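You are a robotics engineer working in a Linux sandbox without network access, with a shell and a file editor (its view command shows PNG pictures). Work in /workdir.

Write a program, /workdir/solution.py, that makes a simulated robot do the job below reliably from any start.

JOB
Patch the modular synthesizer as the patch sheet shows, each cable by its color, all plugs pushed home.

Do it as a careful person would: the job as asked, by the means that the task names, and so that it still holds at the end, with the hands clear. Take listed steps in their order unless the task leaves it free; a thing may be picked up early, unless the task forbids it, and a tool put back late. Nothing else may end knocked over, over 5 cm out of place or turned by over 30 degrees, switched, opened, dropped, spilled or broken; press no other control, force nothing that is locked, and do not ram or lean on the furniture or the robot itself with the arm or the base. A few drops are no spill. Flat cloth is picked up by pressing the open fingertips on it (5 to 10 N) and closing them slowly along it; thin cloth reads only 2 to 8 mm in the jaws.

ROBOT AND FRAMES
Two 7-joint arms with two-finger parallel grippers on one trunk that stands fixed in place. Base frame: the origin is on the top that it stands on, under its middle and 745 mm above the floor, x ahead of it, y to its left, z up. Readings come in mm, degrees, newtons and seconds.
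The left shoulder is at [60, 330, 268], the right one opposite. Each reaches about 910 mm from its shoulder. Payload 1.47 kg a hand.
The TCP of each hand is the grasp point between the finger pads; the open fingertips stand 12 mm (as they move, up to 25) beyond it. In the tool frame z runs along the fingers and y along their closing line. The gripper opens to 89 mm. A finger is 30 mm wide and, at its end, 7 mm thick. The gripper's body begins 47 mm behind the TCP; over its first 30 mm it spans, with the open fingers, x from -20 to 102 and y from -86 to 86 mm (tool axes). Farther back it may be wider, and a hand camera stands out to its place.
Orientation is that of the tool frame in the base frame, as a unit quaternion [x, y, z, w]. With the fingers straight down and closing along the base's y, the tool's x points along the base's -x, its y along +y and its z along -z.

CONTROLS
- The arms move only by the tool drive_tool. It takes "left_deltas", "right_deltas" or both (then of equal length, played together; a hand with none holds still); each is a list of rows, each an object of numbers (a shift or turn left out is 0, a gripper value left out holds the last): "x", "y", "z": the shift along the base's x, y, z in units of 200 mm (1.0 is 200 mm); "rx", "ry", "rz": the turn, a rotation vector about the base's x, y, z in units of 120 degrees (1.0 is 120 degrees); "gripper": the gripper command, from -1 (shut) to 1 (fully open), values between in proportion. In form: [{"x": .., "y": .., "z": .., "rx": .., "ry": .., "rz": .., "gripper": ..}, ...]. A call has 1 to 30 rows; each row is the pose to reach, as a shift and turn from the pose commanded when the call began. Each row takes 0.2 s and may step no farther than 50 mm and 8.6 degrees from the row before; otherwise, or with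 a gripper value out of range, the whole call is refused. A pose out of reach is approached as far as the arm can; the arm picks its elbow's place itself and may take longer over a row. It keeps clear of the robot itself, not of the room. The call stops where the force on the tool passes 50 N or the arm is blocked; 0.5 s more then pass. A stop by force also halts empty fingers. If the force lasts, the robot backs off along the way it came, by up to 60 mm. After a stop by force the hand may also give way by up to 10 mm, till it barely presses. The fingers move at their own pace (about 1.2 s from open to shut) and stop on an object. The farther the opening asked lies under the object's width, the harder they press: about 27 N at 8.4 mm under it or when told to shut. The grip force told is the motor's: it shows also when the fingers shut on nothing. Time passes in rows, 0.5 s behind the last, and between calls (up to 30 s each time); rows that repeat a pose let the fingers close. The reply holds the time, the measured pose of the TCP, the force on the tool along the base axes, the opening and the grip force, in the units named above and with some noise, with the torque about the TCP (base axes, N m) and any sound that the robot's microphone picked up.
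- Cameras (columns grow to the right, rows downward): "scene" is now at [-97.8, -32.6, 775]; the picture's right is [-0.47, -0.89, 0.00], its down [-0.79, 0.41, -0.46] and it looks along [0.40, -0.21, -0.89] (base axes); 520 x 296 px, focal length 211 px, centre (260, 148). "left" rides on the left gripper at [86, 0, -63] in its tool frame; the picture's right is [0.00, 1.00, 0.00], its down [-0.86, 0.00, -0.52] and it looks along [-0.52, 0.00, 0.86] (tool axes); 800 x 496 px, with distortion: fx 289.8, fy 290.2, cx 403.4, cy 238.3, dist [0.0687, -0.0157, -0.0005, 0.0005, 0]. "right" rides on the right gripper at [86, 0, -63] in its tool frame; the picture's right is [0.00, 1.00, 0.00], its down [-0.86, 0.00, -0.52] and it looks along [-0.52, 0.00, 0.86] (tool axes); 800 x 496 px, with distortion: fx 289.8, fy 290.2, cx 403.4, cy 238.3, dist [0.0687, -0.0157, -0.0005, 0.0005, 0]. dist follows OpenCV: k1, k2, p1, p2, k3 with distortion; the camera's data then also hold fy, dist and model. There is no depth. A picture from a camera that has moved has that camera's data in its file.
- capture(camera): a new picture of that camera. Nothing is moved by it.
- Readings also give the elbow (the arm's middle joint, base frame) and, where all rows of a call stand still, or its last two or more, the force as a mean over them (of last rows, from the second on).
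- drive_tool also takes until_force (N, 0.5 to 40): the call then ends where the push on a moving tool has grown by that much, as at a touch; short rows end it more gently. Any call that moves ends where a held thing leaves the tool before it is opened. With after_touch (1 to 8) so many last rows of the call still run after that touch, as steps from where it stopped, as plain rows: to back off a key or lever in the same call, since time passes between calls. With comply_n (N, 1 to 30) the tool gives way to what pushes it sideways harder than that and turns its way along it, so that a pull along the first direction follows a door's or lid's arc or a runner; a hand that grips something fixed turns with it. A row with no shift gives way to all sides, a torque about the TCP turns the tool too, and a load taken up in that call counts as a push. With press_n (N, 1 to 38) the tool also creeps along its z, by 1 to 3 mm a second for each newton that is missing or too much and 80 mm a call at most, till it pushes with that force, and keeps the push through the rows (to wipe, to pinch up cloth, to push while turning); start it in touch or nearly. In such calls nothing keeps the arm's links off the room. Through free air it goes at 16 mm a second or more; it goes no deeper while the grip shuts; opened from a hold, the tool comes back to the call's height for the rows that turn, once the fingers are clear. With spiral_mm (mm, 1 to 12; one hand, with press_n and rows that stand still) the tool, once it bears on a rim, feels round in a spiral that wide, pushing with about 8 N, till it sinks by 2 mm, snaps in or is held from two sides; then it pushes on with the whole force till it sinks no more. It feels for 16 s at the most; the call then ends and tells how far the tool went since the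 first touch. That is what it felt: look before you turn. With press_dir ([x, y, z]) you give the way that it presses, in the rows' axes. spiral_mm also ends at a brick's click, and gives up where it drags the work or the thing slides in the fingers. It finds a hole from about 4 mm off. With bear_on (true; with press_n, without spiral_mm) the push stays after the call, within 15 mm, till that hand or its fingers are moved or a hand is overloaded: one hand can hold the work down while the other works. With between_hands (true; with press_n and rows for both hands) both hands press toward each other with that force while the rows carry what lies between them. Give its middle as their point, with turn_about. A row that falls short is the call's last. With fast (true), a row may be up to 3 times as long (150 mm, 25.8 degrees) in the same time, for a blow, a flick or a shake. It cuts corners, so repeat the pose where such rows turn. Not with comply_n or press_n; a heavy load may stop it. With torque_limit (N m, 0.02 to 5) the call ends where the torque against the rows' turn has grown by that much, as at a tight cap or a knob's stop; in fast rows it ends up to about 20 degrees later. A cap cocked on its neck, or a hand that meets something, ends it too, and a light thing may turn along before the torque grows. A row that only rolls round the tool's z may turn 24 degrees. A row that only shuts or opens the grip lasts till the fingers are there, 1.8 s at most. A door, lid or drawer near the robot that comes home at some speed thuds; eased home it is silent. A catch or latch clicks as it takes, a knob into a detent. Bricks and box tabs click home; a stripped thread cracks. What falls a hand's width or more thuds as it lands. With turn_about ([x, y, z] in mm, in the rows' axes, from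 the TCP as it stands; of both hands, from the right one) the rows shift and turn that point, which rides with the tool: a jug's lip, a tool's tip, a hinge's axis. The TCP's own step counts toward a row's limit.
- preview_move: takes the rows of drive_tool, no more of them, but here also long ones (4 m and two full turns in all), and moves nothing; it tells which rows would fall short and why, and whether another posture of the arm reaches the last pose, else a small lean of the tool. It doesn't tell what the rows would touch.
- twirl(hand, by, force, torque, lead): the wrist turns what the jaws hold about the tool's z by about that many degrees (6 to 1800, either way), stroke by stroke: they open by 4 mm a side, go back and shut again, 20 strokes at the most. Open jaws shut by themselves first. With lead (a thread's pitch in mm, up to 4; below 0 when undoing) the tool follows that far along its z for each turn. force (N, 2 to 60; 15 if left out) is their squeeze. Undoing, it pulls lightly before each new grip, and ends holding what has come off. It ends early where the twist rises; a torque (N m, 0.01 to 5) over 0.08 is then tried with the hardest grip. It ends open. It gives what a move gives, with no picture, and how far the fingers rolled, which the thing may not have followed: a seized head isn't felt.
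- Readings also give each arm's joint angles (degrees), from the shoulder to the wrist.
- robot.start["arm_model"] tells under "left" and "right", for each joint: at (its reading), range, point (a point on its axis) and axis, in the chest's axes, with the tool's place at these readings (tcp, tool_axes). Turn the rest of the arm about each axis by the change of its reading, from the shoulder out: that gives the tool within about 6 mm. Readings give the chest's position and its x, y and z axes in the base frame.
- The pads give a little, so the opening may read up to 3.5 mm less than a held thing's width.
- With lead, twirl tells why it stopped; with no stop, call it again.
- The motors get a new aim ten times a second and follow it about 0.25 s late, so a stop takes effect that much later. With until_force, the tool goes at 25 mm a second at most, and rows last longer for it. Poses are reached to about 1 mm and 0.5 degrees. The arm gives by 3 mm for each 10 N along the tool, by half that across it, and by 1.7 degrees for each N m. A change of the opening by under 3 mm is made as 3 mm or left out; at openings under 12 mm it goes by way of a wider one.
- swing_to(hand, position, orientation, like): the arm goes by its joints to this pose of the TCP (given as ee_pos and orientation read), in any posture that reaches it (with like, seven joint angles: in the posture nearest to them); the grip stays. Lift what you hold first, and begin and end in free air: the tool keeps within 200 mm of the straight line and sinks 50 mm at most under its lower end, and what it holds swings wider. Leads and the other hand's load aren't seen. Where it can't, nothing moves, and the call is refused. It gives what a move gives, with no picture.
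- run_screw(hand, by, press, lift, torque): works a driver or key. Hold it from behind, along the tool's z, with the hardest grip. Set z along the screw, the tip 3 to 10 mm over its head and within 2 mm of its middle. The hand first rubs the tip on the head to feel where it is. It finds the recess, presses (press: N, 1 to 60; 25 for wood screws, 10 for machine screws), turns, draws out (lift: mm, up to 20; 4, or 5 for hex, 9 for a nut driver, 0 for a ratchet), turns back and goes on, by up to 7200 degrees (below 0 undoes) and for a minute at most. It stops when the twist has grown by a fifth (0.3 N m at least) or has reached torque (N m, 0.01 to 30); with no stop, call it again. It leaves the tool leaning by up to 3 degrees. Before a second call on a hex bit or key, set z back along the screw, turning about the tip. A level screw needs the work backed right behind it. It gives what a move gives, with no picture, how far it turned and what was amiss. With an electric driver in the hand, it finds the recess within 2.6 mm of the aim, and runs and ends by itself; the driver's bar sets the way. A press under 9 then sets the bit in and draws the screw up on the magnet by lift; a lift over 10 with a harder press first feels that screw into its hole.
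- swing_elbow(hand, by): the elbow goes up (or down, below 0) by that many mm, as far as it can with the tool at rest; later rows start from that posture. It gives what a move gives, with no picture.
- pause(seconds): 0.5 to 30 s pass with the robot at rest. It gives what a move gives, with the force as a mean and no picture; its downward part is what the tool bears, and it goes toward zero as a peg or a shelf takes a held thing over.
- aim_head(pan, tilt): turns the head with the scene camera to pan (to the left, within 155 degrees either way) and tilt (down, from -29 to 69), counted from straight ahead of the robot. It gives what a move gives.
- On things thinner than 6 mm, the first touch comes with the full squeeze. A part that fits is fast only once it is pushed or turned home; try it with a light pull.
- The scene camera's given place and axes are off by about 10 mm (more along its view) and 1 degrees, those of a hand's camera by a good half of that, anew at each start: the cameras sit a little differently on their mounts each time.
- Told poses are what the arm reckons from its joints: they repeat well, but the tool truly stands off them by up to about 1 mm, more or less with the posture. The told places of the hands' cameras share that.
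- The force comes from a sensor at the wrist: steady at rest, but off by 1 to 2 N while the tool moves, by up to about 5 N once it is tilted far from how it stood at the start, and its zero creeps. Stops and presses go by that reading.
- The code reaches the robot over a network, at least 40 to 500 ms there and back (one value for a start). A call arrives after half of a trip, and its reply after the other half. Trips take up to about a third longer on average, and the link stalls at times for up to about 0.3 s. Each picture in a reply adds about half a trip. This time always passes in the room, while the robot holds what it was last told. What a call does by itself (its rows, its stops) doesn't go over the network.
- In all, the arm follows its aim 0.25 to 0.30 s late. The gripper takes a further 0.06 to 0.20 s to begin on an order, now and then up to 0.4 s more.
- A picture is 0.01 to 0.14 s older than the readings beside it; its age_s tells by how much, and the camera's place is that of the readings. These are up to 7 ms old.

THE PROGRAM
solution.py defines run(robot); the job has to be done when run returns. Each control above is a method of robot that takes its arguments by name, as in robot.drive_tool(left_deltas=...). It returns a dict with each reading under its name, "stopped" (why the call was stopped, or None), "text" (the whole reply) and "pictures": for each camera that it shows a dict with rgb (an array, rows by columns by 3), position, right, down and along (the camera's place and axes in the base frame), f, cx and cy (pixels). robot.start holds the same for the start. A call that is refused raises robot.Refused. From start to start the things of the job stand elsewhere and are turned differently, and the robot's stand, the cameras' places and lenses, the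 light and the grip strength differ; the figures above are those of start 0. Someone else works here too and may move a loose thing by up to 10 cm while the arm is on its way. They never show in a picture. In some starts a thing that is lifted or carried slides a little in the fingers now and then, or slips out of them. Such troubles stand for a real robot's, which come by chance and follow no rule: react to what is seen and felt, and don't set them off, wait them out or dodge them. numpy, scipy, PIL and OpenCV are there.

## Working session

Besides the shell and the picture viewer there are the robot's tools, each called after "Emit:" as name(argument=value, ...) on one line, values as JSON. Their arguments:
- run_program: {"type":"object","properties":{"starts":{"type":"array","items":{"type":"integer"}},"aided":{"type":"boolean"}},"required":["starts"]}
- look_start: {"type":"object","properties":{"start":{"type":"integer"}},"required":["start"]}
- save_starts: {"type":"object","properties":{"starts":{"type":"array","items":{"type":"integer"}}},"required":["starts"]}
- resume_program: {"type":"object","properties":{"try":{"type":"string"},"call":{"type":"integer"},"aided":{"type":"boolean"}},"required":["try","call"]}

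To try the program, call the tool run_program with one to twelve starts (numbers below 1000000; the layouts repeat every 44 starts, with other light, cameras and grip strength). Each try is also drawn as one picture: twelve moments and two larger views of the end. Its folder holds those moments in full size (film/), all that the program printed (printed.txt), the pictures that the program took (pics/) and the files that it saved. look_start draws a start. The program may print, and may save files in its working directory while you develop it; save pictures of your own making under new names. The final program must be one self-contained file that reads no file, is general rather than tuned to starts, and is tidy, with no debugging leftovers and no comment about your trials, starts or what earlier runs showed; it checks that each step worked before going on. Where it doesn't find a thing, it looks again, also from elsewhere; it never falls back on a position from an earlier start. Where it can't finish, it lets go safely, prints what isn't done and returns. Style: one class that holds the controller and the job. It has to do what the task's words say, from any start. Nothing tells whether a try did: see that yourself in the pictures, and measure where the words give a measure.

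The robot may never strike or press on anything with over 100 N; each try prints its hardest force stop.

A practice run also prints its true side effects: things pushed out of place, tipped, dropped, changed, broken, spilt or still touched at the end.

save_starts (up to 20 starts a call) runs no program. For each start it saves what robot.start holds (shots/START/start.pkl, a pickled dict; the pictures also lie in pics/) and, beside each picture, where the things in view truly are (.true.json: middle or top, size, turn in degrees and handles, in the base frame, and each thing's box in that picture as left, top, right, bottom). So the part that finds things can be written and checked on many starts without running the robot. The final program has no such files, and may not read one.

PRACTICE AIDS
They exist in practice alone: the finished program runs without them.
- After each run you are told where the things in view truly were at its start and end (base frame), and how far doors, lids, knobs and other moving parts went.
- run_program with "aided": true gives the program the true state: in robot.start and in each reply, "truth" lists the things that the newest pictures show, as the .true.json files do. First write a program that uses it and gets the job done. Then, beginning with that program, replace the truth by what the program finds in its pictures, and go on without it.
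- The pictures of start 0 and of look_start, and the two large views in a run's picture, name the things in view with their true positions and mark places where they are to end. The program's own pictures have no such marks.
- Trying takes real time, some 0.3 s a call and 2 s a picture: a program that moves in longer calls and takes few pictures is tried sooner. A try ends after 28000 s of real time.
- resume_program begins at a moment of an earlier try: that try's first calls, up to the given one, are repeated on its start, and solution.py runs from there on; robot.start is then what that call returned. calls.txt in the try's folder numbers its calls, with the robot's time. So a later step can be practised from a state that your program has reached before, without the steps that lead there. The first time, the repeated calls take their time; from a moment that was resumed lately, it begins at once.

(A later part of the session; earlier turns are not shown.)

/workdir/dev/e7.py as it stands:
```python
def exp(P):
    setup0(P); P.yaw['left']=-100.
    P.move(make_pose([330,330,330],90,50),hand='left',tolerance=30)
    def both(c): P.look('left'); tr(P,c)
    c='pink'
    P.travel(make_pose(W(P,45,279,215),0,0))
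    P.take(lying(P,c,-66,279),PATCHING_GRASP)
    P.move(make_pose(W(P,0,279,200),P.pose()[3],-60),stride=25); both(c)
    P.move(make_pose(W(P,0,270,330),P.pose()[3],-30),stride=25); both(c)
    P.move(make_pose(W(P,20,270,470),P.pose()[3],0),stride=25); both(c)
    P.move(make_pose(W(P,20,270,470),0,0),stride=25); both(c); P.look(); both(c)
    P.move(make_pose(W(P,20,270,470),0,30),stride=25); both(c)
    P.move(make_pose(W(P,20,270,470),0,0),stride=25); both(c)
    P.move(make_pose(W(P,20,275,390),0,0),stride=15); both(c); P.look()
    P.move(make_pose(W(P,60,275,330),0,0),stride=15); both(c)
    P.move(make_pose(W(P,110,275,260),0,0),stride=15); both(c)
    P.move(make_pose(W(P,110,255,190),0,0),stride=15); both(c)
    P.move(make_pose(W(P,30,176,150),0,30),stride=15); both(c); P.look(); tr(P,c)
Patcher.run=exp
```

```bash
cd /workdir && sed -n 760,1079p dev/core.py
```

```text
                    return station
        raise RuntimeError(f"there is no room for the {colour} cable")

    def upright_pose(self, point, yaw):
        """The pose that holds the plug upright with its barrel's front at the point."""
        pose = make_pose(point, yaw, np.degrees(np.arctan2(self.held.axis[0], self.held.axis[2])))
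        pose[:3] -= tool_axes(pose) @ self.held.front
        return pose

    def patching_yaw(self, jack):
        point = on_plane(self.panel, JACKS[jack], UNSEATED)
        for margin in (3, 0, -3):
            for yaw in self.panel.yaw + np.array([0, 15, -15, 30, -30, 45, -45]):
                pose = self.upright_pose(point, yaw)
                if self.wound(pose) is not None and self.is_clear(pose, margin, PANEL_Z):
                    return yaw
        return self.panel.yaw

    # ---- handling

    def take(self, plug, grasp):
        """Look at the plug from close by, lower the fingertips round it and shut them."""
        self.missed.append(plug.front)
        self.grip(PLUG_OPENING + 13)
        self.travel(raised(self.grasp_pose(plug, grasp), 35))
        seen = fit_plug([self.look()], plug.colour, plug.front, plug.axis, [6, 6, 0.1, 10, 0.5])
        pose = self.grasp_pose(seen, grasp)
        if seen.quality < 0.55 or pose is None:
            raise RuntimeError(f"the {plug.colour} plug isn't where it was")
        self.grip(PLUG_OPENING)
        self.move(raised(pose, 22), raised(pose, 11))
        if self.feel(raised(pose, -4), 3.0, stride=1.5):
            surplus = self.pose()[2] - pad_reach(pose[4]) - underside(seen)
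            if self.pose()[2] - pose[2] > 3.5:
                raise RuntimeError(f"something lies beside the {plug.colour} plug")
            if abs(surplus) < 2.5:
                seen.front[2] += surplus
            self.nudge(0.7 * UP)
        self.grip(0)
        pose = self.pose()
        front, axis = (np.array([seen.front - pose[:3], seen.axis]) @ tool_axes(pose)) * [1, 0, 1]
        self.held = SimpleNamespace(colour=plug.colour, front=front, axis=unit(axis))
        self.check_hold()
        self.move(raised(pose, 30), stride=10)
        self.check_hold()
        self.missed.pop()

    def check_hold(self):
        if not 8 < self.reading["right_opening"] < 11.5:
            raise RuntimeError(f"the {self.held.colour} plug isn't in the fingers")

    def see_held(self, view, sigma):
        """Note where the view shows the plug to be in the fingers; tell whether it shows it."""
        pose = self.pose()
        axes = tool_axes(pose)
        plug = fit_plug([view], self.held.colour, pose[:3] + axes @ self.held.front,
                        axes @ self.held.axis, sigma, upward=axes[:, 0])
        if plug.quality > 0.6:
            self.held.front = (plug.front - pose[:3]) @ axes * [1, 0, 1]
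        return plug

    def hang_point(self, pose):
        """Where the tip of the cable's other plug hangs while the hand has that pose."""
        axes = tool_axes(pose)
        leaving = -axes @ self.held.axis
        drop = CABLE + PIN + BARREL + BOOT - 10 - 0.32 * np.degrees(np.arcsin(leaving[2]))
        side = -np.sign(self.held.axis[0]) * turn(pose[3])[:, 0]
        return pose[:3] + axes @ boot_end(self.held) + 30 * side - drop * UP

    def lay_out(self, other_end, station):
        """Lift the cable till it hangs free and lay its other plug down at the station."""
        here = self.pose()
        top = make_pose([max(other_end[0], 230), other_end[1], HANG_Z], here[3], 0)
        self.move(make_pose([*here[:2], TRAVEL_Z], *here[3:5]), top, tolerance=40, until_force=7)
        self.check_hold()
        lean = np.degrees(np.arctan2(self.held.axis[0], self.held.axis[2]))
        pose = make_pose([0, 0, 0], self.panel.yaw, 0)
        offset = self.hang_point(pose)
        start, end = station.floor - offset[2], TRAVEL_Z - 15
        goal = JACKS[station.jack] - 35 + 40j * np.sign((station.tip - JACKS[station.jack]).imag)
        spots = curve(station.tip, station.way, goal, start - end)
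        shares = np.cumsum(abs(np.diff(spots, prepend=spots[0])))
        poses = [make_pose([*(on_plane(self.panel, spot) - offset)[:2], start + share * (end - start)],
                           pose[3], share * 25 if 0 < lean < 55 else 0)
                 for spot, share in zip(spots[::4], shares[::4] / shares[-1])]
        self.move(make_pose([*poses[0][:2], HANG_Z], pose[3], 0), stride=25, tolerance=40)
        self.unwind()
        self.check_hold()
        self.move(raised(poses[0], 25), stride=10, tolerance=15)
        self.move(*poses, stride=12, tolerance=15)
        self.check_hold()
        self.last_seen[self.held.colour] = (station.tip + 25 * station.way).imag
        self.poor_stations.append(station.tip)

    def carry(self, jack, other_jack):
        """Bring the cable's second plug to its jack, leaving the slack in front of the panel."""
        here = self.pose()
        between = 1j * (JACKS[jack] + JACKS[other_jack]).imag / 2
        near = on_plane(self.panel, JACKS[other_jack])[:2]
        pull = (near - here[:2]) * max(1 - 190 / np.linalg.norm(near - here[:2]), 0)
        x, y, _ = on_plane(self.panel, between)
        turning = [max(x, self.shoulder[0] + 205), y, 250]
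        self.move(make_pose([*here[:2], max(here[2], 125)], *here[3:5]),
                  make_pose([*(here[:2] + pull), TRAVEL_Z], *here[3:5]),
                  make_pose(turning, here[3], 0), until_force=7, tolerance=15)
        self.move(make_pose(turning, self.panel.yaw, 0),
                  make_pose([*on_plane(self.panel, between - 70)[:2], 215], self.panel.yaw, 30),
                  make_pose([*on_plane(self.panel, 1j * JACKS[jack].imag - 70)[:2], 165], self.panel.yaw, 30),
                  stride=20, tolerance=15)
        self.check_hold()

    def let_go(self):
        self.grip(PLUG_OPENING)
        self.held = None
        pose = self.pose()
        self.move(pose + [*(-25 * tool_axes(pose)[:, 2] + 30 * UP), 0, 0, 0], stride=15, tolerance=10)

    def put_down(self):
        """Lower the held plug till it or the fingers touch something, and let go of it."""
        for _ in range(4):
            pose = self.pose()
            if self.feel(raised(pose, max(-150, pad_reach(pose[4]) - pose[2])), 3.0, stride=5):
                self.nudge(UP)
                break
        self.let_go()

    def aim(self, view, jack):
        """Where the view shows the jack to be, going by its neighbours if it is covered."""
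        frame = plane(on_plane(self.panel, JACKS[jack]), self.panel.yaw)
        marks = find_rings(view, frame, lattice(62, 112, 0.25)) + JACKS[jack]
        offsets = [(abs(spot - JACKS[jack]), mark - spot) for spot in JACKS for mark in marks
                   if abs(mark - spot) < 6]
        if not offsets:
            return frame.origin
        weights = [1 / (distance + 8) ** 2 for distance, _ in offsets]
        return on_plane(frame, np.average([offset for _, offset in offsets], weights=weights))

    def cover(self, views, point):
        """The spots round the jack on which all views show a cable."""
        spots = lattice(14, 14, 1.0)
        points = on_plane(plane(point, self.panel.yaw), spots, 2.0)
        shown = np.fmin.reduce([sample(view, vividness(view), points) for view in views])
        return spots[(shown > 0.5) & (abs(spots) < 14)]

    def rake(self, point, yaw, spots, attempt):
        """Sweep a cable that lies on the spots away from the jack with the pin."""
        way = np.sqrt(-np.sum((spots - spots.mean()) ** 2) + 1e-6)
        way *= (np.sign((spots.mean() / way).real) or 1) / abs(way) * (-1) ** (attempt // 2)
        frame = plane(point, self.panel.yaw)
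        start = self.upright_pose(on_plane(frame, spots.mean() - 9 * way, PIN), yaw)
        self.move(raised(start, 16), raised(start, 6), stride=10)
        self.feel(raised(start, -3), 2.5, stride=1.5)
        end = self.upright_pose(on_plane(frame, 32 * way.real + 15j * way.imag), yaw)
        end[2] = self.pose()[2] + 1.2
        self.nudge(1.2 * UP)
        self.feel(end, 4.0)
        self.move(raised(self.pose(), 22), stride=10)

    def plug_in(self, jack):
        """Set the held plug's pin into the jack, as far as it goes with a light push."""
        yaw = self.patching_yaw(jack)
        point = on_plane(self.panel, JACKS[jack])
        sweeps = tries = 0
        while tries < 3:
            views = []
            for height, tilt in ((55, 18), (24, 30)):
                pose = self.upright_pose(point + (PIN + height) * UP, yaw)
                self.move(make_pose(pose[:3], yaw, tilt), stride=15, tolerance=8)
                views.append(self.look())
            self.check_hold()
            self.see_held(views[1], [5, 2, 0.3, 1, 0.5])
            point = self.aim(views[1], jack)
            spots = self.cover(views, point)
            if (abs(spots) < 7).sum() > 5 and sweeps < 4:
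                self.rake(point, yaw, spots, sweeps)
                sweeps += 1
                continue
            seated = self.upright_pose(point, yaw)
            self.move(raised(seated, PIN + 10), raised(seated, PIN + 4), stride=10)
            self.drive([{}] * 3, press_n=9, press_dir=[0, 0, -1], spiral_mm=4 + 2 * tries)
            self.check_hold()
            if self.pose()[2] - seated[2] < PIN - 4.5:
                self.plugged[jack] = self.held.colour
                self.grip(PLUG_OPENING)
                self.held = None
                return
            tries += 1
        raise RuntimeError(f"the pin doesn't find {JACK_NAMES[jack]}")

    def straddle(self, jack, height):
        """Bring the open fingertips to both sides of the plug in the jack, at that height."""
        pose = make_pose(on_plane(self.panel, JACKS[jack], height), self.panel.yaw, 28)
        pose[:3] -= PAD_END * tool_axes(pose)[:, 2]
        if np.linalg.norm(pose[:3] - self.pose()[:3]) > 30:
            behind = pose + [*(22 * self.panel.axes[:, 0]), 0, 0, 0]
            self.grip(PLUG_OPENING + 5)
            self.travel(raised(behind, 45))
            self.move(behind, stride=10, until_force=6)
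        self.move(pose, stride=6, until_force=6)

    def push_home(self, jack):
        """Shut the fingers on the plug's boot and push till it has snapped in."""
        for height in (0, 5):
            self.straddle(jack, UNSEATED + BARREL + 5 + height)
            self.grip(0)
            if self.reading["right_opening"] < 8.6:
                break
            self.grip(PLUG_OPENING)
        snapped = False
        for _ in range(18):
            reply = self.nudge([*(0.12 * self.force()[:2]), -2.0])
            snapped |= "snap" in str(reply.get("heard"))
            if self.force()[2] > (20 if snapped else 38) or reply["stopped"]:
                break
        self.nudge([*(0.12 * self.force()[:2]), 0.25 * self.force()[2]])
        self.let_go()
        self.check_seat(jack, snapped)

    def check_seat(self, jack, snapped):
        """See from the side whether the plug's barrel is down on the panel."""
        point = on_plane(self.panel, JACKS[jack])
        for aside in (0, 28, -28):
            self.move(make_pose(on_plane(self.panel, JACKS[jack] + 25 + 1j * aside, 95), self.panel.yaw, 35))
            plug = fit_plug([self.look()], self.plugged[jack], point + 2 * UP, -UP, [5, 2, 0.3, 1, 1],
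                            upward=self.panel.axes[:, 0])
            gap = plug.front[2] - point[2]
            if plug.quality > 0.7:
                break
        if gap < 1.5 if plug.quality > 0.7 else snapped:
            self.home.add(jack)
        return plug

    def draw_out(self, jack):
        """Take the plug out of the jack again."""
        self.straddle(jack, 16)
        self.grip(0)
        pose = self.pose()
        front = on_plane(self.panel, JACKS[jack], UNSEATED) - pose[:3]
        front, axis = (np.array([front, -UP]) @ tool_axes(pose)) * [1, 0, 1]
        self.held = SimpleNamespace(colour=self.plugged[jack], front=front, axis=unit(axis))
        self.check_hold()
        self.move(raised(pose, 30), stride=4, tolerance=8)
        self.check_hold()
        del self.plugged[jack]
        self.home.discard(jack)

    # ---- the job

    def first_end(self, colour):
        station = self.plan_station(self.overview(), colour)
        for plugs in self.find_plugs(colour, 6):
            choice = self.choose(plugs, PATCHING_GRASPS) or self.choose(plugs, CARRYING_GRASPS)
            if choice:
                break
        else:
            raise RuntimeError(f"no {colour} plug can be taken")
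        plug, grasp = choice
        self.take(plug, grasp)
        self.lay_out(next((other.front for other in plugs if other is not plug), plug.front), station)
        if grasp in PATCHING_GRASPS:
            self.plug_in(station.jack)
            self.let_go()
        else:
            self.put_down()

    def second_end(self, colour, jack, first_jack):
        for plugs in self.find_plugs(colour, 1):
            if plugs:
                break
        choice = self.choose(plugs, PATCHING_GRASPS)
        if choice:
            self.take(*choice)
            self.poor_stations = []
            self.carry(jack, first_jack)
            self.plug_in(jack)
            self.push_home(jack)
            return
        station = self.plan_station(self.overview(), colour)
        self.draw_out(first_jack)
        self.lay_out(plugs[0].front if plugs else self.pose(), station)
        self.plug_in(station.jack)
        self.let_go()

    def advance(self, colour):
        """Take the next step with the cable."""
        first, second = sorted(self.patch[colour], key=lambda jack: (jack not in self.plugged, jack not in self.home))
        if first not in self.plugged:
            self.first_end(colour)
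        elif second not in self.plugged:
            self.second_end(colour, second, first)
        else:
            self.push_home(second)

    def recover(self):
        if self.held is not None and 3 < self.reading["right_opening"] < 11.5:
            self.put_down()
        self.held = None
        self.grip(PLUG_OPENING)
        pose = self.pose()
        self.move(make_pose([*pose[:2], max(pose[2], TRAVEL_Z)], *pose[3:5]), tolerance=50)

    def run(self):
        self.read_sheet()
        self.calibrate()
        order = sorted(self.patch, key=lambda colour: abs(JACKS[self.patch[colour]].imag).max()
                       + 2.5 * JACKS[self.patch[colour]].real.min())
        for colour in order:
            for _ in range(9):
                if self.home.issuperset(self.patch[colour]):
                    break
                try:
                    self.advance(colour)
                except RuntimeError as trouble:
                    print(trouble)
                    self.recover()
        self.overview()


def run(robot):
    Patcher(robot).run()
```

```bash
cd /workdir && cat dev/log.py dev/ebase.py dev/e9.py dev/off.py dev/l.sh dev/v.py; ls runs
```

```text
import pickle as _pk, traceback as _tb, time as _time
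np.set_printoptions(suppress=True, linewidth=220, precision=1)
_LOG = open('log.txt', 'w')
def _log(*a): print(*a, file=_LOG, flush=True)
def _short(v):
    if isinstance(v, SimpleNamespace):
        return '{' + ' '.join(f'{k}={_short(x)}' for k, x in vars(v).items() if k in ('colour', 'front', 'axis', 'quality', 'views', 'change', 'origin', 'yaw', 'tip', 'way', 'floor', 'jack', 'cost')) + '}'
    if isinstance(v, np.ndarray): return str(np.round(v, 3).tolist()) if v.shape == (3,) and abs(np.linalg.norm(v) - 1) < 1e-3 else str(v)
    if isinstance(v, (list, tuple)): return '(' + ', '.join(map(_short, v)) + ')'
    if isinstance(v, complex): return f'{v:.1f}'
    if isinstance(v, float): return f'{v:.2f}'
    return str(v)
class _Robot:
    def __init__(s, r): s.r = r; s.start = r.start; s.n = 0; s.pics = 0; s.last = r.start; s.truth = None
    def __getattr__(s, name):
        def call(**k):
            rep = getattr(s.r, name)(**k); s.n += 1
            if name == 'capture':
                s.pics += 1; s.truth = rep.get('truth')
                _log(f'   #{s.n} PIC {s.pics} {k["camera"]}')
                _pk.dump(dict({a: b for a, b in rep['pictures'][k['camera']].items() if a != 'rgb'}, truth=s.truth, state={a: b for a, b in s.last.items() if a not in ('pictures', 'arm_model', 'truth')}), open(f'p{s.n}.pkl', 'wb'))
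            elif name == 'preview_move':
                if 'short' in rep['text']: _log(f'   #{s.n} preview', rep['text'][29:130])
            else:
                s.last = rep; h = 'left' if 'left_deltas' in k else 'right'
                e = Rotation.from_matrix(Rotation.from_quat(rep[h + '_orientation']).as_matrix() * [1, -1, -1]).as_euler('ZYX', degrees=True)
                _log(f'   #{s.n} t{rep["time_s"]:.0f} {h[0]}{len(k.get(h+"_deltas",[]))}', np.array(rep[h + '_ee_pos']), e, 'F', np.array(rep[h + '_contact_force']), 'o', rep[h + '_opening'], 'q', np.round(rep[h + '_joint angles']).astype(int).tolist(), {a: b for a, b in k.items() if 'deltas' not in a} or '', (rep['stopped'] or '').replace('stopped in row', 'STOP').replace('(right hand): ', '')[:110], rep.get('heard') or '')
            return rep
        return call
def _traced(name):
    f = getattr(Patcher, name)
    def g(s, *a, **k):
        if name in _ENTER: _log('>', name, _short([x for x in a if not hasattr(x, 'rgb') and not (isinstance(x, np.ndarray) and x.dtype == complex)]))
        r = f(s, *a, **k)
        if r is not None or name not in _ENTER: _log('<', name, '' if name == 'overview' else (len(r), int((abs(r) < 7).sum())) if name == 'cover' else _short(r))
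        if name == 'calibrate': _log('  panel', _short(s.panel), 'mount', np.round(s.mount['right'], 2).tolist(), 'white', s.white['right'].round(2).tolist())
        if name == 'overview': _log('  seen', {c: int(y) for c, y in s.last_seen.items()})
        if name == 'take': _log('  held', _short(s.held))
        if name in ('pick_out', 'see_held', 'check_seat') and s.robot.truth:
            c = a[1] if name == 'pick_out' else s.held.colour if s.held else s.plugged.get(a[0])
            _log('  truth', [(t['centre'], t['yaw'], t['tilt']) for t in s.robot.truth if t['name'] == f'{c} synth plug'])
        return r
    setattr(Patcher, name, g)
_ENTER = ('advance', 'take', 'lay_out', 'carry', 'plug_in', 'recover', 'push_home', 'rake', 'draw_out', 'put_down', 'take_cable')
for _n in _ENTER + ('calibrate', 'overview', 'pick_out', 'plan_station', 'see_held', 'aim', 'check_seat', 'cover'):
    if hasattr(Patcher, _n): _traced(_n)
def print(*a, _p=print, **k):
    _p(*a, **k)
    if 'file' not in k: _p('!!', *a, file=_LOG, flush=True)
def run(robot):
    p = Patcher(_Robot(robot))
    try: p.run()
    except Exception:
        _log(_tb.format_exc()); raise
    finally:
        _pk.dump({k: v for k, v in vars(p).items() if k in ('mount', 'white', 'panel', 'sheet', 'patch', 'plugged')}, open('state.pkl', 'wb'))

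def setup0(P):
    P.mount['right']=np.array([-2.36,-2.18,-1.04,-0.118,0.475,0.075]); P.white['right']=np.array([1.086,0.991,0.919])
    P.sheet=plane([549.8,-241,161.4],6); P.panel=plane([251.2,-300.9,54.7],1.71)
    P.patch={'red': [5, 6], 'yellow': [7, 10], 'green': [9, 14], 'blue': [2, 13], 'pink': [0, 8]}
    P.last_seen={'red':332.,'yellow':-262.,'green':401.,'blue':-331.,'pink':263.}
def tr(P,c):
    _log('  truth',c,[(np.round([in_plane(P.panel,np.array(t['centre'])).real,in_plane(P.panel,np.array(t['centre'])).imag,t['centre'][2]]).tolist(), 'boot', round(wrap(t['yaw']+90-1.7)), t['tilt']) for t in P.robot.truth or [] if t['name'] == f'{c} synth plug' and t['centre'][2]<75])
def W(P,x,y,z): return np.array([*on_plane(P.panel,x+1j*y)[:2],z])
def exp(P):
    setup0(P); P.yaw['left']=-100.; P.yaw['right']=0.
    P.move(make_pose([330,250,330],90,45),hand='left',tolerance=30)
    c='blue'; P.held=SimpleNamespace(colour=c,front=np.array([-3.6,0,36.9]),axis=np.array([.5,0,.866]))
    yaw=P.panel.yaw; off=P.hang_point(make_pose([0,0,0],yaw,0)); _log('off',off)
    def H(spot,z,tilt=0,y=yaw):
        o=P.hang_point(make_pose([0,0,0],y,0)); return make_pose([*(on_plane(P.panel,spot)-o)[:2],z],y,tilt)
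    for tip,deg,floor,jack,out,low in ((-55-128j,0,54.8,6,150,150),(-55-128j,25,54.8,6,170,130),(-55+0j,15,54.8,2,150,150),(-55-64j,25,54.8,2,170,150),(-55-128j,35,54.8,2,170,150),
                          (-55+128j,-20,54.8,5,170,130),(-55+180j,-20,54.8,6,170,130),(-55-330j,0,9,10,170,130),(-55-330j,15,9,9,150,170),(90-330j,180,9,10,150,150),(60-330j,180,9,9,130,150)):
        way=np.exp(1j*np.radians(deg)); J=JACKS[jack]; sg=np.sign((tip-J).imag)
        _log('==',tip,deg,floor,jack,out,low)
        P.move(make_pose([*P.pose()[:2],420],yaw,0),H(tip,505),tolerance=30); P.unwind()
        z0=floor-off[2]
        P.move(H(tip,z0+25),stride=12); 
        P.move(H(tip,z0),H(tip+way*out,z0-out-15),H(tip+way*out,floor+low),stride=14,tolerance=15)
        P.move(make_pose(W(P,J.real+60 if deg<90 else J.real-30,J.imag+sg*30,170),yaw,20),P.upright_pose(on_plane(P.panel,J,PIN+24),yaw),stride=16,tolerance=15)
        P.move(P.upright_pose(on_plane(P.panel,J,PIN+3),yaw),stride=10)
        P.robot.pause(seconds=2)
        P.look('left'); tr(P,c)
        if floor<20: P.robot.capture(camera='right'); tr(P,c)
Patcher.run=exp
# offline helpers
import pickle,sys,json,glob,os,time
sys.path.insert(0,'/workdir/dev')
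from core import *
np.set_printoptions(suppress=True,linewidth=200,precision=2)
START=pickle.load(open('/workdir/shots/0/start.pkl','rb'))
class Fake:
    start=START
    def capture(s,camera): return {'pictures':{camera:s.pic}}
    def preview_move(s,**k): return {'text':''}
def patcher(): return Patcher(Fake())
def see(P,f,hand='right'):
    d=pickle.load(open(f,'rb')) if isinstance(f,str) else f
    P.robot.pic=d; P.reading=d['state']; v=P.look(hand); v.truth=d.get('truth'); return v
STARTS=(0,2,3,5,6,7,10,11,13,16,27,30)
def runpics(R):
    calls=sorted(int(os.path.basename(f)[1:-4]) for f in glob.glob(R+'/p[0-9]*.pkl'))
    pngs=sorted((f for f in glob.glob(R+'/pics/*.png') if not os.path.basename(f).startswith('000')),key=lambda f:int(os.path.basename(f).split('_')[0]))
    return dict(zip(calls,pngs[-len(calls):] if len(pngs)>len(calls) else pngs))
def runpic(R,n):
    d=pickle.load(open(f'{R}/p{n}.pkl','rb')); d['rgb']=cv2.imread(runpics(R)[n])[:,:,::-1].copy(); return d
def restored(R):
    P=patcher(); vars(P).update(pickle.load(open(R+'/state.pkl','rb'))); return P
#!/bin/bash
# l.sh run from to  : calls with numbers in range, with trace lines
awk -v a=$2 -v b=$3 '/^   #/{n=substr($1,2)+0} n>=a&&n<=b' /workdir/runs/$1/log.txt | sed -e 's/  */ /g' -e 's/\[ /[/g' -e 's/ change=\[[^]]*\]//g' | { if [ -z "$Q" ]; then sed -e 's/ q \[[^]]*\]//'; else cat; fi; } | cut -c1-${W:-200}
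# python3 dev/v.py cols scale[:x0,y0,x1,y1] run n n n [run n n]
from off import *
cols=int(sys.argv[1]); a=sys.argv[2].split(':'); sc=float(a[0]); box=[int(x) for x in a[1].split(',')] if len(a)>1 else [0,0,800,496]
ims=[]
for x in sys.argv[3:]:
    if not x.isdigit(): R='/workdir/runs/'+x; M=runpics(R); continue
    im=cv2.imread(M[int(x)])[::-1,::-1][box[1]:box[3],box[0]:box[2]]
    im=cv2.resize((255*(im/255.)**.8).astype(np.uint8),None,fx=sc,fy=sc,interpolation=cv2.INTER_AREA if sc<1 else cv2.INTER_CUBIC)
    cv2.putText(im,R.split('start')[-1]+' #'+x,(5,15),0,0.5,(0,255,255),1); ims.append(im)
while len(ims)%cols: ims.append(ims[0]*0)
cv2.imwrite('/workdir/tmp/m.png',np.vstack([np.hstack(ims[i:i+cols]) for i in range(0,len(ims),cols)]))
002_start1
004_start0
005_start0
006_start0
007_start0
008_start0
008_start10
008_start11
008_start13
008_start16
008_start2
008_start27
008_start3
008_start30
008_start5
008_start6
008_start7
009_start0
010_start0
011_start0
012_start0
013_start0
014_start0
```

View /workdir/start0/pics/000_scene.png

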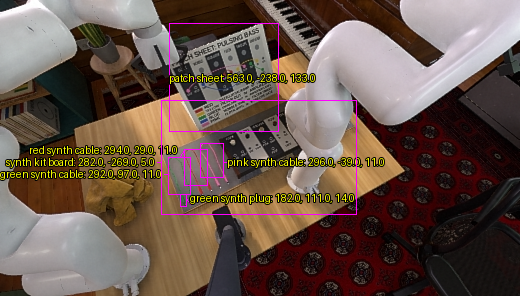

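```bash
cd /workdir && ls runs/013_start0 runs/014_start0 | head -120 | tr '\n' ' '; ls runs/014_start0/film; W=230 dev/l.sh 013_start0 0 200 | head -130
```

```text
runs/013_start0: calls.txt film film.png log.txt p11.pkl p13.pkl p15.pkl p17.pkl p19.pkl p21.pkl p23.pkl p25.pkl p27.pkl p29.pkl p3.pkl p34.pkl p48.pkl p5.pkl p50.pkl p58.pkl p60.pkl p62.pkl p64.pkl p66.pkl p68.pkl p9.pkl pics printed.txt solution.py state.pkl  runs/014_start0: calls.txt film film.png log.txt p17.pkl p24.pkl p32.pkl p40.pkl p48.pkl p56.pkl p64.pkl p65.pkl p72.pkl p73.pkl p80.pkl p81.pkl p88.pkl p89.pkl p9.pkl pics printed.txt solution.py state.pkl 00_0s.png
01_20s.png
02_38s.png
03_61s.png
04_91s.png
05_113s.png
06_130s.png
07_158s.png
08_189s.png
09_225s.png
10_268s.png
11_307s.png
 #1 t1 l3 [519.2 -26. 380.8] [179.9 0. 0.1] F [0.1 0. 0.1] o 88.7 
 #2 t4 l7 [299.1 -129.8 378.9] [-179.8 25.1 -0.2] F [0.1 -0.3 -0.1] o 88.7 
 #3 PIC 1 left
 #4 t8 l3 [320.6 -219.8 380.4] [179.8 24.8 -0.2] F [0.2 -0.2 -0.1] o 88.7 
 #5 PIC 2 left
 #6 t15 l16 [329.6 400.6 400.4] [-100. 0.1 0.2] F [0. -0.1 -0.1] o 88.7 
 #7 t20 r22 [272.1 -432.9 229.7] [-90.2 -0.3 0. ] F [-0.1 -0.5 -0.1] o 88.7 
 #8 t22 r2 [274.7 -400.4 230.2] [-89.7 0.2 0.2] F [-0.1 -0.4 0. ] o 88.7 
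 #9 PIC 3 right
 #10 t23 r3 [284.8 -359.2 134.8] [-85.2 0.3 -0.4] F [-0.2 -0.2 0.4] o 88.7 
 #11 PIC 4 right
 #12 t27 r13 [285.4 -297.2 130. ] [0.1 29.9 0.3] F [0.3 -0.4 0. ] o 88.7 
 #13 PIC 5 right
 #14 t29 r4 [291. -298.9 150.2] [0. 5. 0.2] F [0. -0.1 0.1] o 88.7 
 #15 PIC 6 right
 #16 t33 r12 [284.7 -238.4 134.9] [85.1 -0.2 0. ] F [-0.2 0.3 0.3] o 88.7 
 #17 PIC 7 right
< calibrate None
 panel {origin=[251.2 -300.9 54.9] yaw=1.72} mount [-2.37, -1.99, -1.17, -0.1, 0.47, 0.07] white [1.090000033378601, 0.9900000095367432, 0.9200000166893005]
> advance (blue)
 #18 t38 r20 [283. -29.5 270.4] [-0.1 0.2 -0.3] F [0. -0.3 0.2] o 88.7 
 #19 PIC 8 right
 #20 t41 r9 [291.5 -300.4 269.1] [-0.1 0. 0.2] F [0. -0.2 0.3] o 88.7 
 #21 PIC 9 right
 #22 t44 r9 [298.8 -549.4 270.4] [-0. -0.1 0.1] F [-0.1 -0.1 0.2] o 88.7 
 #23 PIC 10 right
< overview 
 seen {'red': 323, 'yellow': -256, 'green': 389, 'blue': -322, 'pink': 257}
< plan_station {tip=-12.0-108.0j way=0.3+1.0j floor=54.80 jack=2 cost=2.82}
 #24 t47 r5 [299.1 -555.8 185.3] [0. -0.1 -0.3] F [-0.2 0.2 0. ] o 88.7 
 #25 PIC 11 right
 #26 t49 r4 [265.5 -622.5 200.1] [0.1 0.2 0.1] F [0. 0. -0.1] o 88.7 
 #27 PIC 12 right
 #28 t51 r4 [302.9 -686. 184.7] [0.1 -0.1 -0. ] F [0. 0.1 0.1] o 88.7 
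 #29 PIC 13 right
< pick_out ({colour=blue front=[194.4 -649.4 13.8] axis=[-0.999, -0.034, -0.038] views=3 quality=0.9890581}, {colour=blue front=[193.5 -615.4 13.9] axis=[-0.999, -0.029, -0.041] views=3 quality=0.9840792})
 truth [([203.0, -617.0, 14.0], -88.0, 90), ([204.0, -651.0, 14.0], -88.0, 90)]
> take ({colour=blue front=[194.4 -649.4 13.8] axis=[-0.999, -0.034, -0.038] views=3 quality=0.9890581}, (False, 30, 30.00))
 #31 t56 r1 [302.9 -686.1 185. ] [0.1 -0.2 -0. ] F [-0.1 0. 0.1] o 32.5 
 #32 t61 r22 [268.3 -662.6 230.2] [-141. 0.1 0.1] F [0.2 -0.2 0. ] o 32.5 
 #33 t64 r16 [223.4 -649. 70.4] [-177.8 -57.9 -0.2] F [0.3 -0.4 -0.5] o 32.5 
 #34 PIC 14 right
 #35 t66 r1 [223.4 -648.8 70.4] [-177.7 -57.6 -0.3] F [0.5 -0.1 0.1] o 19.2 
 #36 t67 r2 [223.4 -648.9 46.5] [-179.1 -58. 0.7] F [0.4 -0.2 0. ] o 19.2 
 #37 t70 r10 [223.9 -649.2 35.3] [-177.7 -57.6 -0.3] F [0.4 -0.2 0.3] o 19.2 {'until_force': 3.0} STOP 10 the force on the tool changed by as much as was asked; the commanded pose now lies on the row's line, 
 #38 t70 r1 [222.8 -648.6 35.2] [-177.7 -57.6 -0.3] F [0.4 -0.4 0.8] o 19.2 
 #39 t72 r1 [223. -648.6 36.1] [-177.7 -57.8 -0.3] F [0.2 -0.5 0.1] o 9.5 
 #40 t73 r3 [223.1 -648.6 66.2] [-177.7 -57.6 -0.3] F [0.5 -0.5 0. ] o 9.5 
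 held {colour=blue front=[-3.6 -0. 36.9] axis=[0.5, 0.0, 0.866]}
> lay_out ([193.5 -615.4 13.9], {tip=-12.0-108.0j way=0.3+1.0j floor=54.80 jack=2 cost=2.82})
 #41 t91 r12 [229.6 -615.5 504.5] [-177.8 0. -0.1] F [0.3 -0.2 -0.5] o 9.5 {'until_force': 7} 
 #42 t96 r22 [288.7 -424.8 504.6] [-13.2 -0.2 -0.1] F [0.1 -0.2 0. ] o 9.5 
 #43 t98 r2 [294.4 -408.5 506.2] [1.6 0.2 0.1] F [0.6 -0.2 0.2] o 9.5 
 #44 t99 r6 [293.6 -407.3 445.3] [2.1 -0.2 -0.2] F [0.2 -0.1 0. ] o 9.5 
 #45 t104 r22 [318.4 -259.7 271.5] [1.4 14.9 0.2] F [0.2 -0.2 0. ] o 9.5 
 #46 t108 r15 [266.3 -228.6 170.3] [2. 25.1 -0.2] F [0.4 0. 0.1] o 9.5 
> plug_in (2)
 #47 t109 r3 [269.4 -188.2 153.5] [1.4 17.9 0.1] F [0.3 0. 0.1] o 9.5 
 #48 PIC 15 right
 #49 t111 r3 [268.8 -188.9 122.9] [1.7 30.3 -0. ] F [0.7 0.1 0.4] o 9.5 
 #50 PIC 16 right
< see_held {colour=blue front=[247.1 -187.8 93.4] axis=[-0.004, 0.002, -1.0] views=1 quality=0.97615755}
 truth [([235.0, -389.0, 59.0], 29.0, 90), ([247.0, -189.0, 103.0], 81.0, 3)]
< aim [247.6 -189.1 54.9]
< cover (0, 0)
 #51 t113 r3 [269.6 -187.7 102.8] [1.7 30.1 -0. ] F [0.4 -0.1 -0.2] o 9.5 
 #52 t118 r3 [268.7 -190.5 89.6] [2. 31.2 0.2] F [1.2 0.4 0.4] o 9.5 {'press_n': 9, 'press_dir': [0, 0, -1], 'spiral_mm': 4} STOP 3 it sank and bears again, or is held from two sides; the commanded pose is now the measured one 
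 #53 t119 r1 [268.7 -190.5 89.5] [2. 31.2 0.2] F [0.4 -0.1 0. ] o 19.6 
 #54 t120 r1 [268.7 -190.5 89.5] [2. 31.2 0.2] F [0.3 -0.3 0. ] o 19.6 
 #55 t122 r4 [281.6 -189.7 141.7] [2. 31.1 0.2] F [0.3 -0.2 0.1] o 19.6 
> advance (blue)
 #56 t124 r8 [291.8 -319. 184.5] [-0.1 0.1 -0. ] F [0.1 0.2 0.1] o 19.6 
 #57 t126 r1 [292. -318.8 184.5] [-0.1 0.1 -0.1] F [0.1 0. 0.1] o 88.7 
 #58 PIC 17 right
 #59 t128 r5 [338.8 -384.5 199.6] [-0.1 -0.1 0. ] F [0.3 0. -0.1] o 88.7 
 #60 PIC 18 right
 #61 t129 r4 [294.5 -447.3 184.5] [0.6 -0.2 0.2] F [0.5 0. 0.2] o 88.7 
 #62 PIC 19 right
< pick_out ({colour=blue front=[242.8 -394.9 61.3] axis=[0.538, -0.839, 0.085] views=3 quality=0.96283007})
 truth [([236.0, -388.0, 59.0], 29.0, 90), ([247.0, -191.0, 71.0], 83.0, 1)]
 #63 t134 r6 [299.5 -550. 270.5] [-0.5 0.3 0.1] F [0.1 0. 0. ] o 88.7 
 #64 PIC 20 right
 #65 t137 r9 [290.9 -299.2 270. ] [0. 0. -0.2] F [0.2 0.1 0. ] o 88.7 
 #66 PIC 21 right
 #67 t140 r9 [283.5 -29.6 270.3] [0.3 0. -0.1] F [0. -0.2 0. ] o 88.7 
 #68 PIC 22 right
< overview 
 seen {'red': 323, 'yellow': -256, 'green': 389, 'blue': -73, 'pink': 257}
< plan_station {tip=-3.0-45.0j way=0.3+1.0j floor=54.80 jack=2 cost=7.70}
> draw_out (2)
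 #69 t143 r1 [283.6 -30.1 270.2] [0.3 0. 0. ] F [0.1 -0.3 0.2] o 24.5 
 #70 t145 r8 [281.3 -188. 138. ] [1.6 28.2 -0.1] F [0.6 -0.2 0.3] o 24.5 
 #71 t148 r5 [281.5 -188.2 93.1] [1.5 28.1 0. ] F [0.4 0.2 0. ] o 24.5 {'until_force': 6} 
 #72 t149 r4 [260.1 -187.9 93. ] [1.4 27.5 -0.4] F [0. 0.1 0.1] o 24.5 {'until_force': 6} 
 #73 t150 r1 [259.7 -189.1 92.7] [1.5 27.5 -0.4] F [0.3 -3.1 0.4] o 9.5 
Traceback (most recent call last):
 File "solution.py", line 1133, in run
 try: p.run()
 ~~~~~^^
 File "solution.py", line 1071, in run
 self.advance(colour)
 ~~~~~~~~~~~~^^^^^^^^
 File "solution.py", line 1115, in g
 r = f(s, *a, **k)
 File "solution.py", line 1049, in advance
 self.second_end(colour, second, first)
 ~~~~~~~~~~~~~~~^^^^^^^^^^^^^^^^^^^^^^^
 File "solution.py", line 1038, in second_end
 self.draw_out(first_jack)
 ~~~~~~~~~~~~~^^^^^^^^^^^^
 File "solution.py", line 1115, in g
 r = f(s, *a, **k)
 File "solution.py", line 999, in draw_out
 self.held = SimpleNamespace(colour=self.plugged[jack], front=front, axis=unit(axis))
 ~~~~~~~~~~~~^^^^^^
KeyError: 2
```

```bash
cd /workdir && for d in runs/*; do echo $d $(stat -c %y $d/solution.py | cut -c9-19) $(stat -c %y $d/calls.txt | cut -c9-19) $(stat -c %y $d/film.png | cut -c9-19) $(tail -1 $d/calls.txt | cut -c1-50); done; ls -la --time-style=full-iso runs/014_start0/*.pkl | cut -c24-90; ls -la --time-style=full-iso dev/e9.py dev/e8.py dev/e7.py tmp/m.png | cut -c24-90
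```

```text
runs/002_start1
runs/004_start0 01 02:24:40 01 00:00:00 01 00:00:00 28 31.1 s capture
runs/005_start0 01 02:31:08 01 00:00:00 01 00:00:00 23 37.9 s capture
runs/006_start0 01 02:43:26 01 00:00:00 01 00:00:00 34 56.0 s capture
runs/007_start0 01 02:49:05 01 00:00:00 01 00:00:00 48 76.2 s drive_tool
runs/008_start0 01 02:54:20 01 00:00:00 01 00:00:00 18 27.1 s capture
runs/008_start10 01 02:54:42 01 00:00:00 01 00:00:00 18 30.4 s capture
runs/008_start11 01 02:54:42 01 00:00:00 01 00:00:00 18 30.7 s capture
runs/008_start13 01 02:54:41 01 00:00:00 01 00:00:00 18 30.2 s capture
runs/008_start16 01 02:54:21 01 00:00:00 01 00:00:00 18 28.7 s capture
runs/008_start2 01 02:54:02 01 00:00:00 01 00:00:00 18 25.9 s capture
runs/008_start27 01 02:54:03 01 00:00:00 01 00:00:00 18 24.8 s capture
runs/008_start3 01 02:54:20 01 00:00:00 01 00:00:00 18 31.9 s capture
runs/008_start30 01 02:54:19 01 00:00:00 01 00:00:00 18 28.6 s capture
runs/008_start5 01 02:54:02 01 00:00:00 01 00:00:00 18 30.1 s capture
runs/008_start6 01 02:54:41 01 00:00:00 01 00:00:00 18 32.9 s capture
runs/008_start7 01 02:54:03 01 00:00:00 01 00:00:00 18 29.1 s capture
runs/009_start0 01 04:07:23 01 00:00:00 01 00:00:00 6 0.7 s preview_move
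runs/010_start0 01 04:08:39 01 00:00:00 01 00:00:00 634 891.7 s drive_tool
runs/011_start0 01 05:35:32 01 00:00:00 01 00:00:00 47 75.7 s capture
runs/012_start0 01 05:44:02 01 00:00:00 01 00:00:00 134 163.2 s capture
runs/013_start0 01 06:53:33 01 00:00:00 01 00:00:00 73 150.5 s drive_tool
runs/014_start0 01 08:42:00 01 00:00:00 01 00:00:00 132 307.0 s capture
t 4980 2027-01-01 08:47:34.696568962 +0000 runs/014_start0/p17.pkl
t 4972 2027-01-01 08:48:44.765752629 +0000 runs/014_start0/p24.pkl
t 4972 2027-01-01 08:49:57.807557313 +0000 runs/014_start0/p32.pkl
t 4976 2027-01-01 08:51:15.156362147 +0000 runs/014_start0/p40.pkl
t 4983 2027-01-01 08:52:28.767382427 +0000 runs/014_start0/p48.pkl
t 4980 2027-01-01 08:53:48.864556277 +0000 runs/014_start0/p56.pkl
t 4983 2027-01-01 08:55:24.060429507 +0000 runs/014_start0/p64.pkl
t 4983 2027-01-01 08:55:26.723221801 +0000 runs/014_start0/p65.pkl
t 4984 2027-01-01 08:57:01.501026682 +0000 runs/014_start0/p72.pkl
t 4982 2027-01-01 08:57:03.824809874 +0000 runs/014_start0/p73.pkl
t 4977 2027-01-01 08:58:33.210305567 +0000 runs/014_start0/p80.pkl
t 4979 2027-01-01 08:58:34.634877256 +0000 runs/014_start0/p81.pkl
t 4982 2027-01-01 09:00:00.219234729 +0000 runs/014_start0/p88.pkl
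t 5254 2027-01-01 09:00:01.573802630 +0000 runs/014_start0/p89.pkl
t 4983 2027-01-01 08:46:15.644467689 +0000 runs/014_start0/p9.pkl
t  947 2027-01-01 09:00:01.573970400 +0000 runs/014_start0/state.pk
t    1042 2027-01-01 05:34:42.904726837 +0000 dev/e7.py
t    1300 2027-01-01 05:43:44.461715449 +0000 dev/e8.py
t    1589 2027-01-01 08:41:12.379488377 +0000 dev/e9.py
t 2111373 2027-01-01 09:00:54.995237039 +0000 tmp/m.pngstat: cannot statx 'runs/002_start1/solution.py': No such file or directory
stat: cannot statx 'runs/002_start1/calls.txt': No such file or directory
stat: cannot statx 'runs/002_start1/film.png': No such file or directory
tail: cannot open 'runs/002_start1/calls.txt' for reading: No such file or directory
```

```bash
cd /workdir && sed -n 1,12p dev/v.py | grep -n "::-1" ; python3 dev/v.py 3 2.6:290,130,500,290 014_start0 9 17 24 32 40 48 56 64 72; grep -E "^==|truth" runs/014_start0/log.txt | cut -c1-150
```

```text
7:    im=cv2.imread(M[int(x)])[::-1,::-1][box[1]:box[3],box[0]:box[2]]
== (-55-128j) 0 54.8 6 150 150
  truth blue [([-52.0, -116.0, 59.0], 'boot', -160, 90)]
== (-55-128j) 25 54.8 6 170 130
  truth blue [([-2.0, -67.0, 59.0], 'boot', -127, 90)]
== (-55+0j) 15 54.8 2 150 150
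  truth blue [([-36.0, 5.0, 59.0], 'boot', -142, 90)]
== (-55-64j) 25 54.8 2 170 150
  truth blue [([-42.0, -63.0, 59.0], 'boot', -143, 90)]
== (-55-128j) 35 54.8 2 170 150
  truth blue [([-41.0, -151.0, 59.0], 'boot', -109, 90)]
== (-55+128j) -20 54.8 5 170 130
  truth blue [([-33.0, 133.0, 59.0], 'boot', -11, 90)]
== (-55+180j) -20 54.8 6 170 130
  truth blue [([-15.0, 140.0, 59.0], 'boot', -23, 90)]
== (-55-330j) 0 9 10 170 130
  truth blue [([-17.0, -318.0, 14.0], 'boot', -139, 90)]
  truth blue [([-17.0, -318.0, 14.0], 'boot', -139, 90)]
== (-55-330j) 15 9 9 150 170
  truth blue [([-9.0, -310.0, 14.0], 'boot', -138, 90)]
  truth blue [([-9.0, -310.0, 14.0], 'boot', -138, 90)]
== (90-330j) 180 9 10 150 150
  truth blue [([100.0, -310.0, 14.0], 'boot', 163, 90)]
  truth blue [([100.0, -310.0, 14.0], 'boot', 163, 90)]
== (60-330j) 180 9 9 130 150
  truth blue []
  truth blue []
```

View /workdir/tmp/m.png

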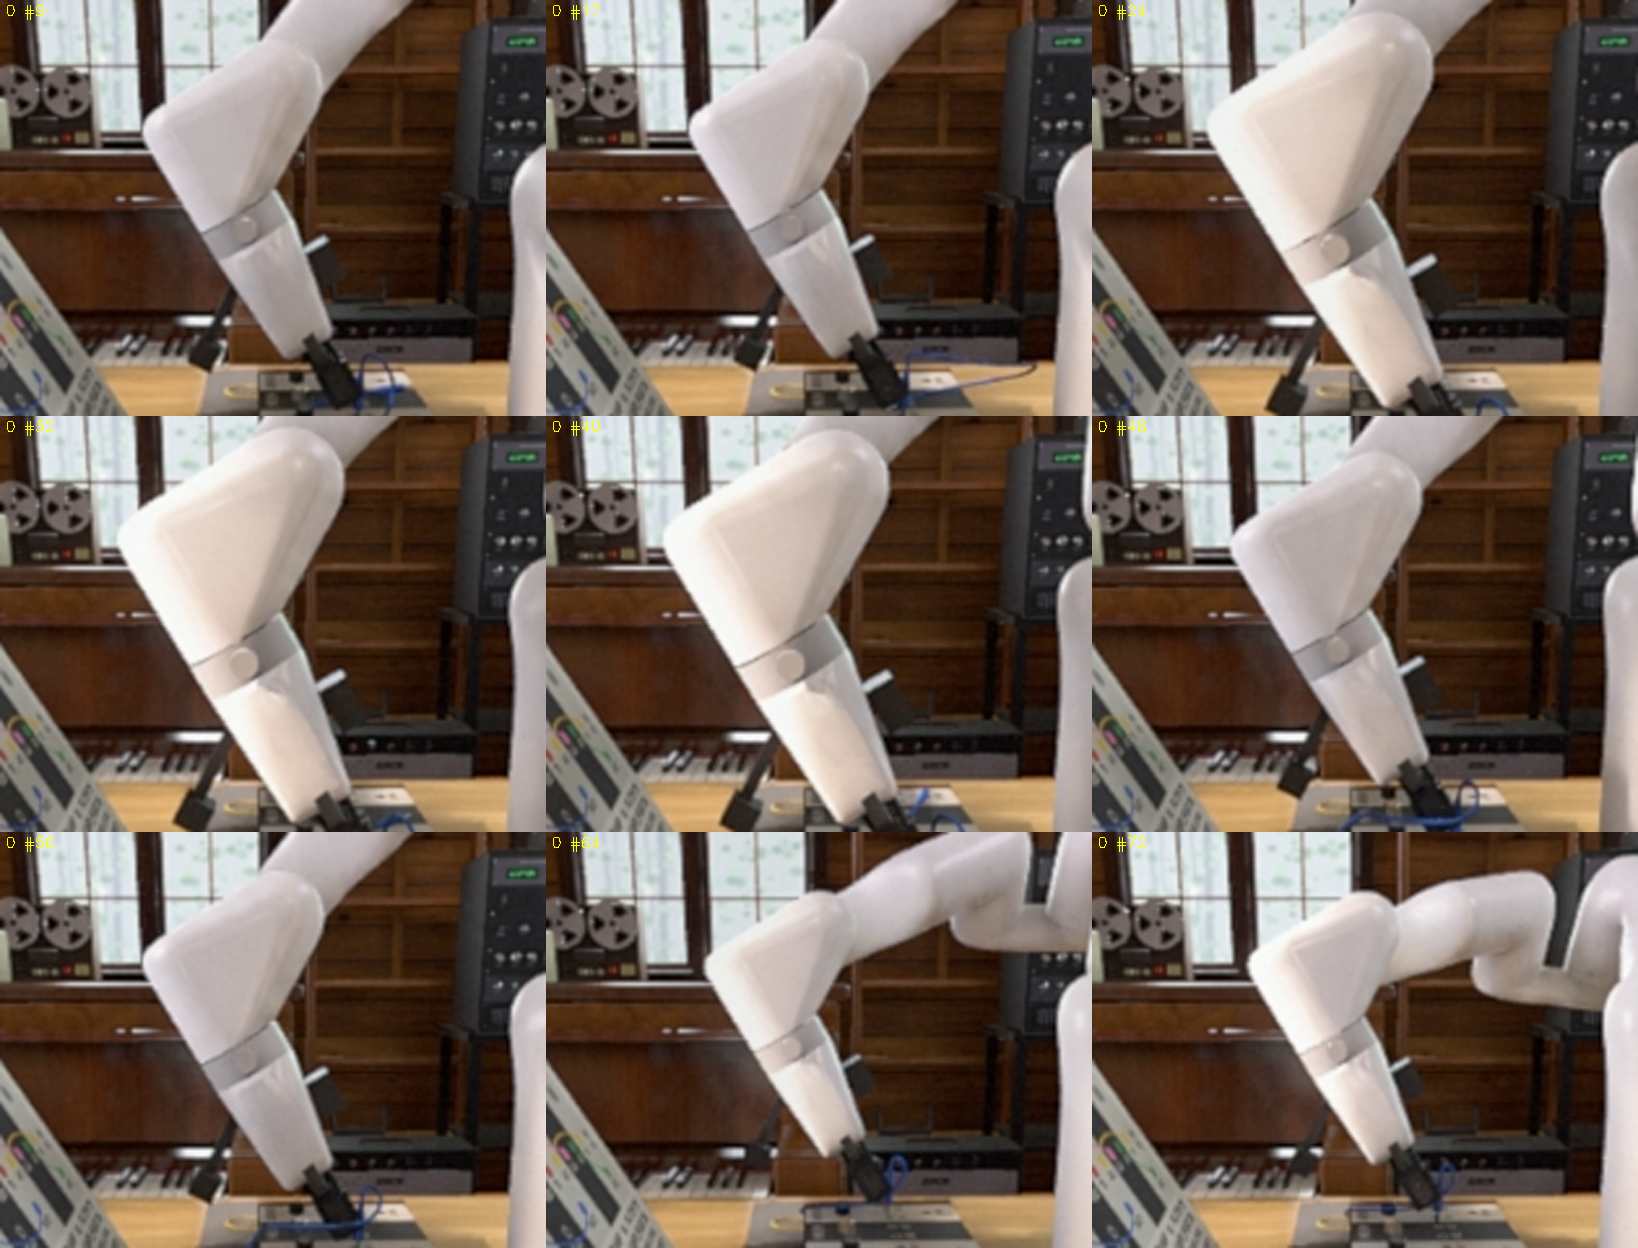

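```bash
cd /workdir && python3 dev/v.py 3 2.8:330,235,520,345 014_start0 9 17 24 32 40 48 56 64 72; cp tmp/m.png tmp/m2.png; python3 dev/v.py 2 1 014_start0 65 73 81 89
```

```text
(no output)
```

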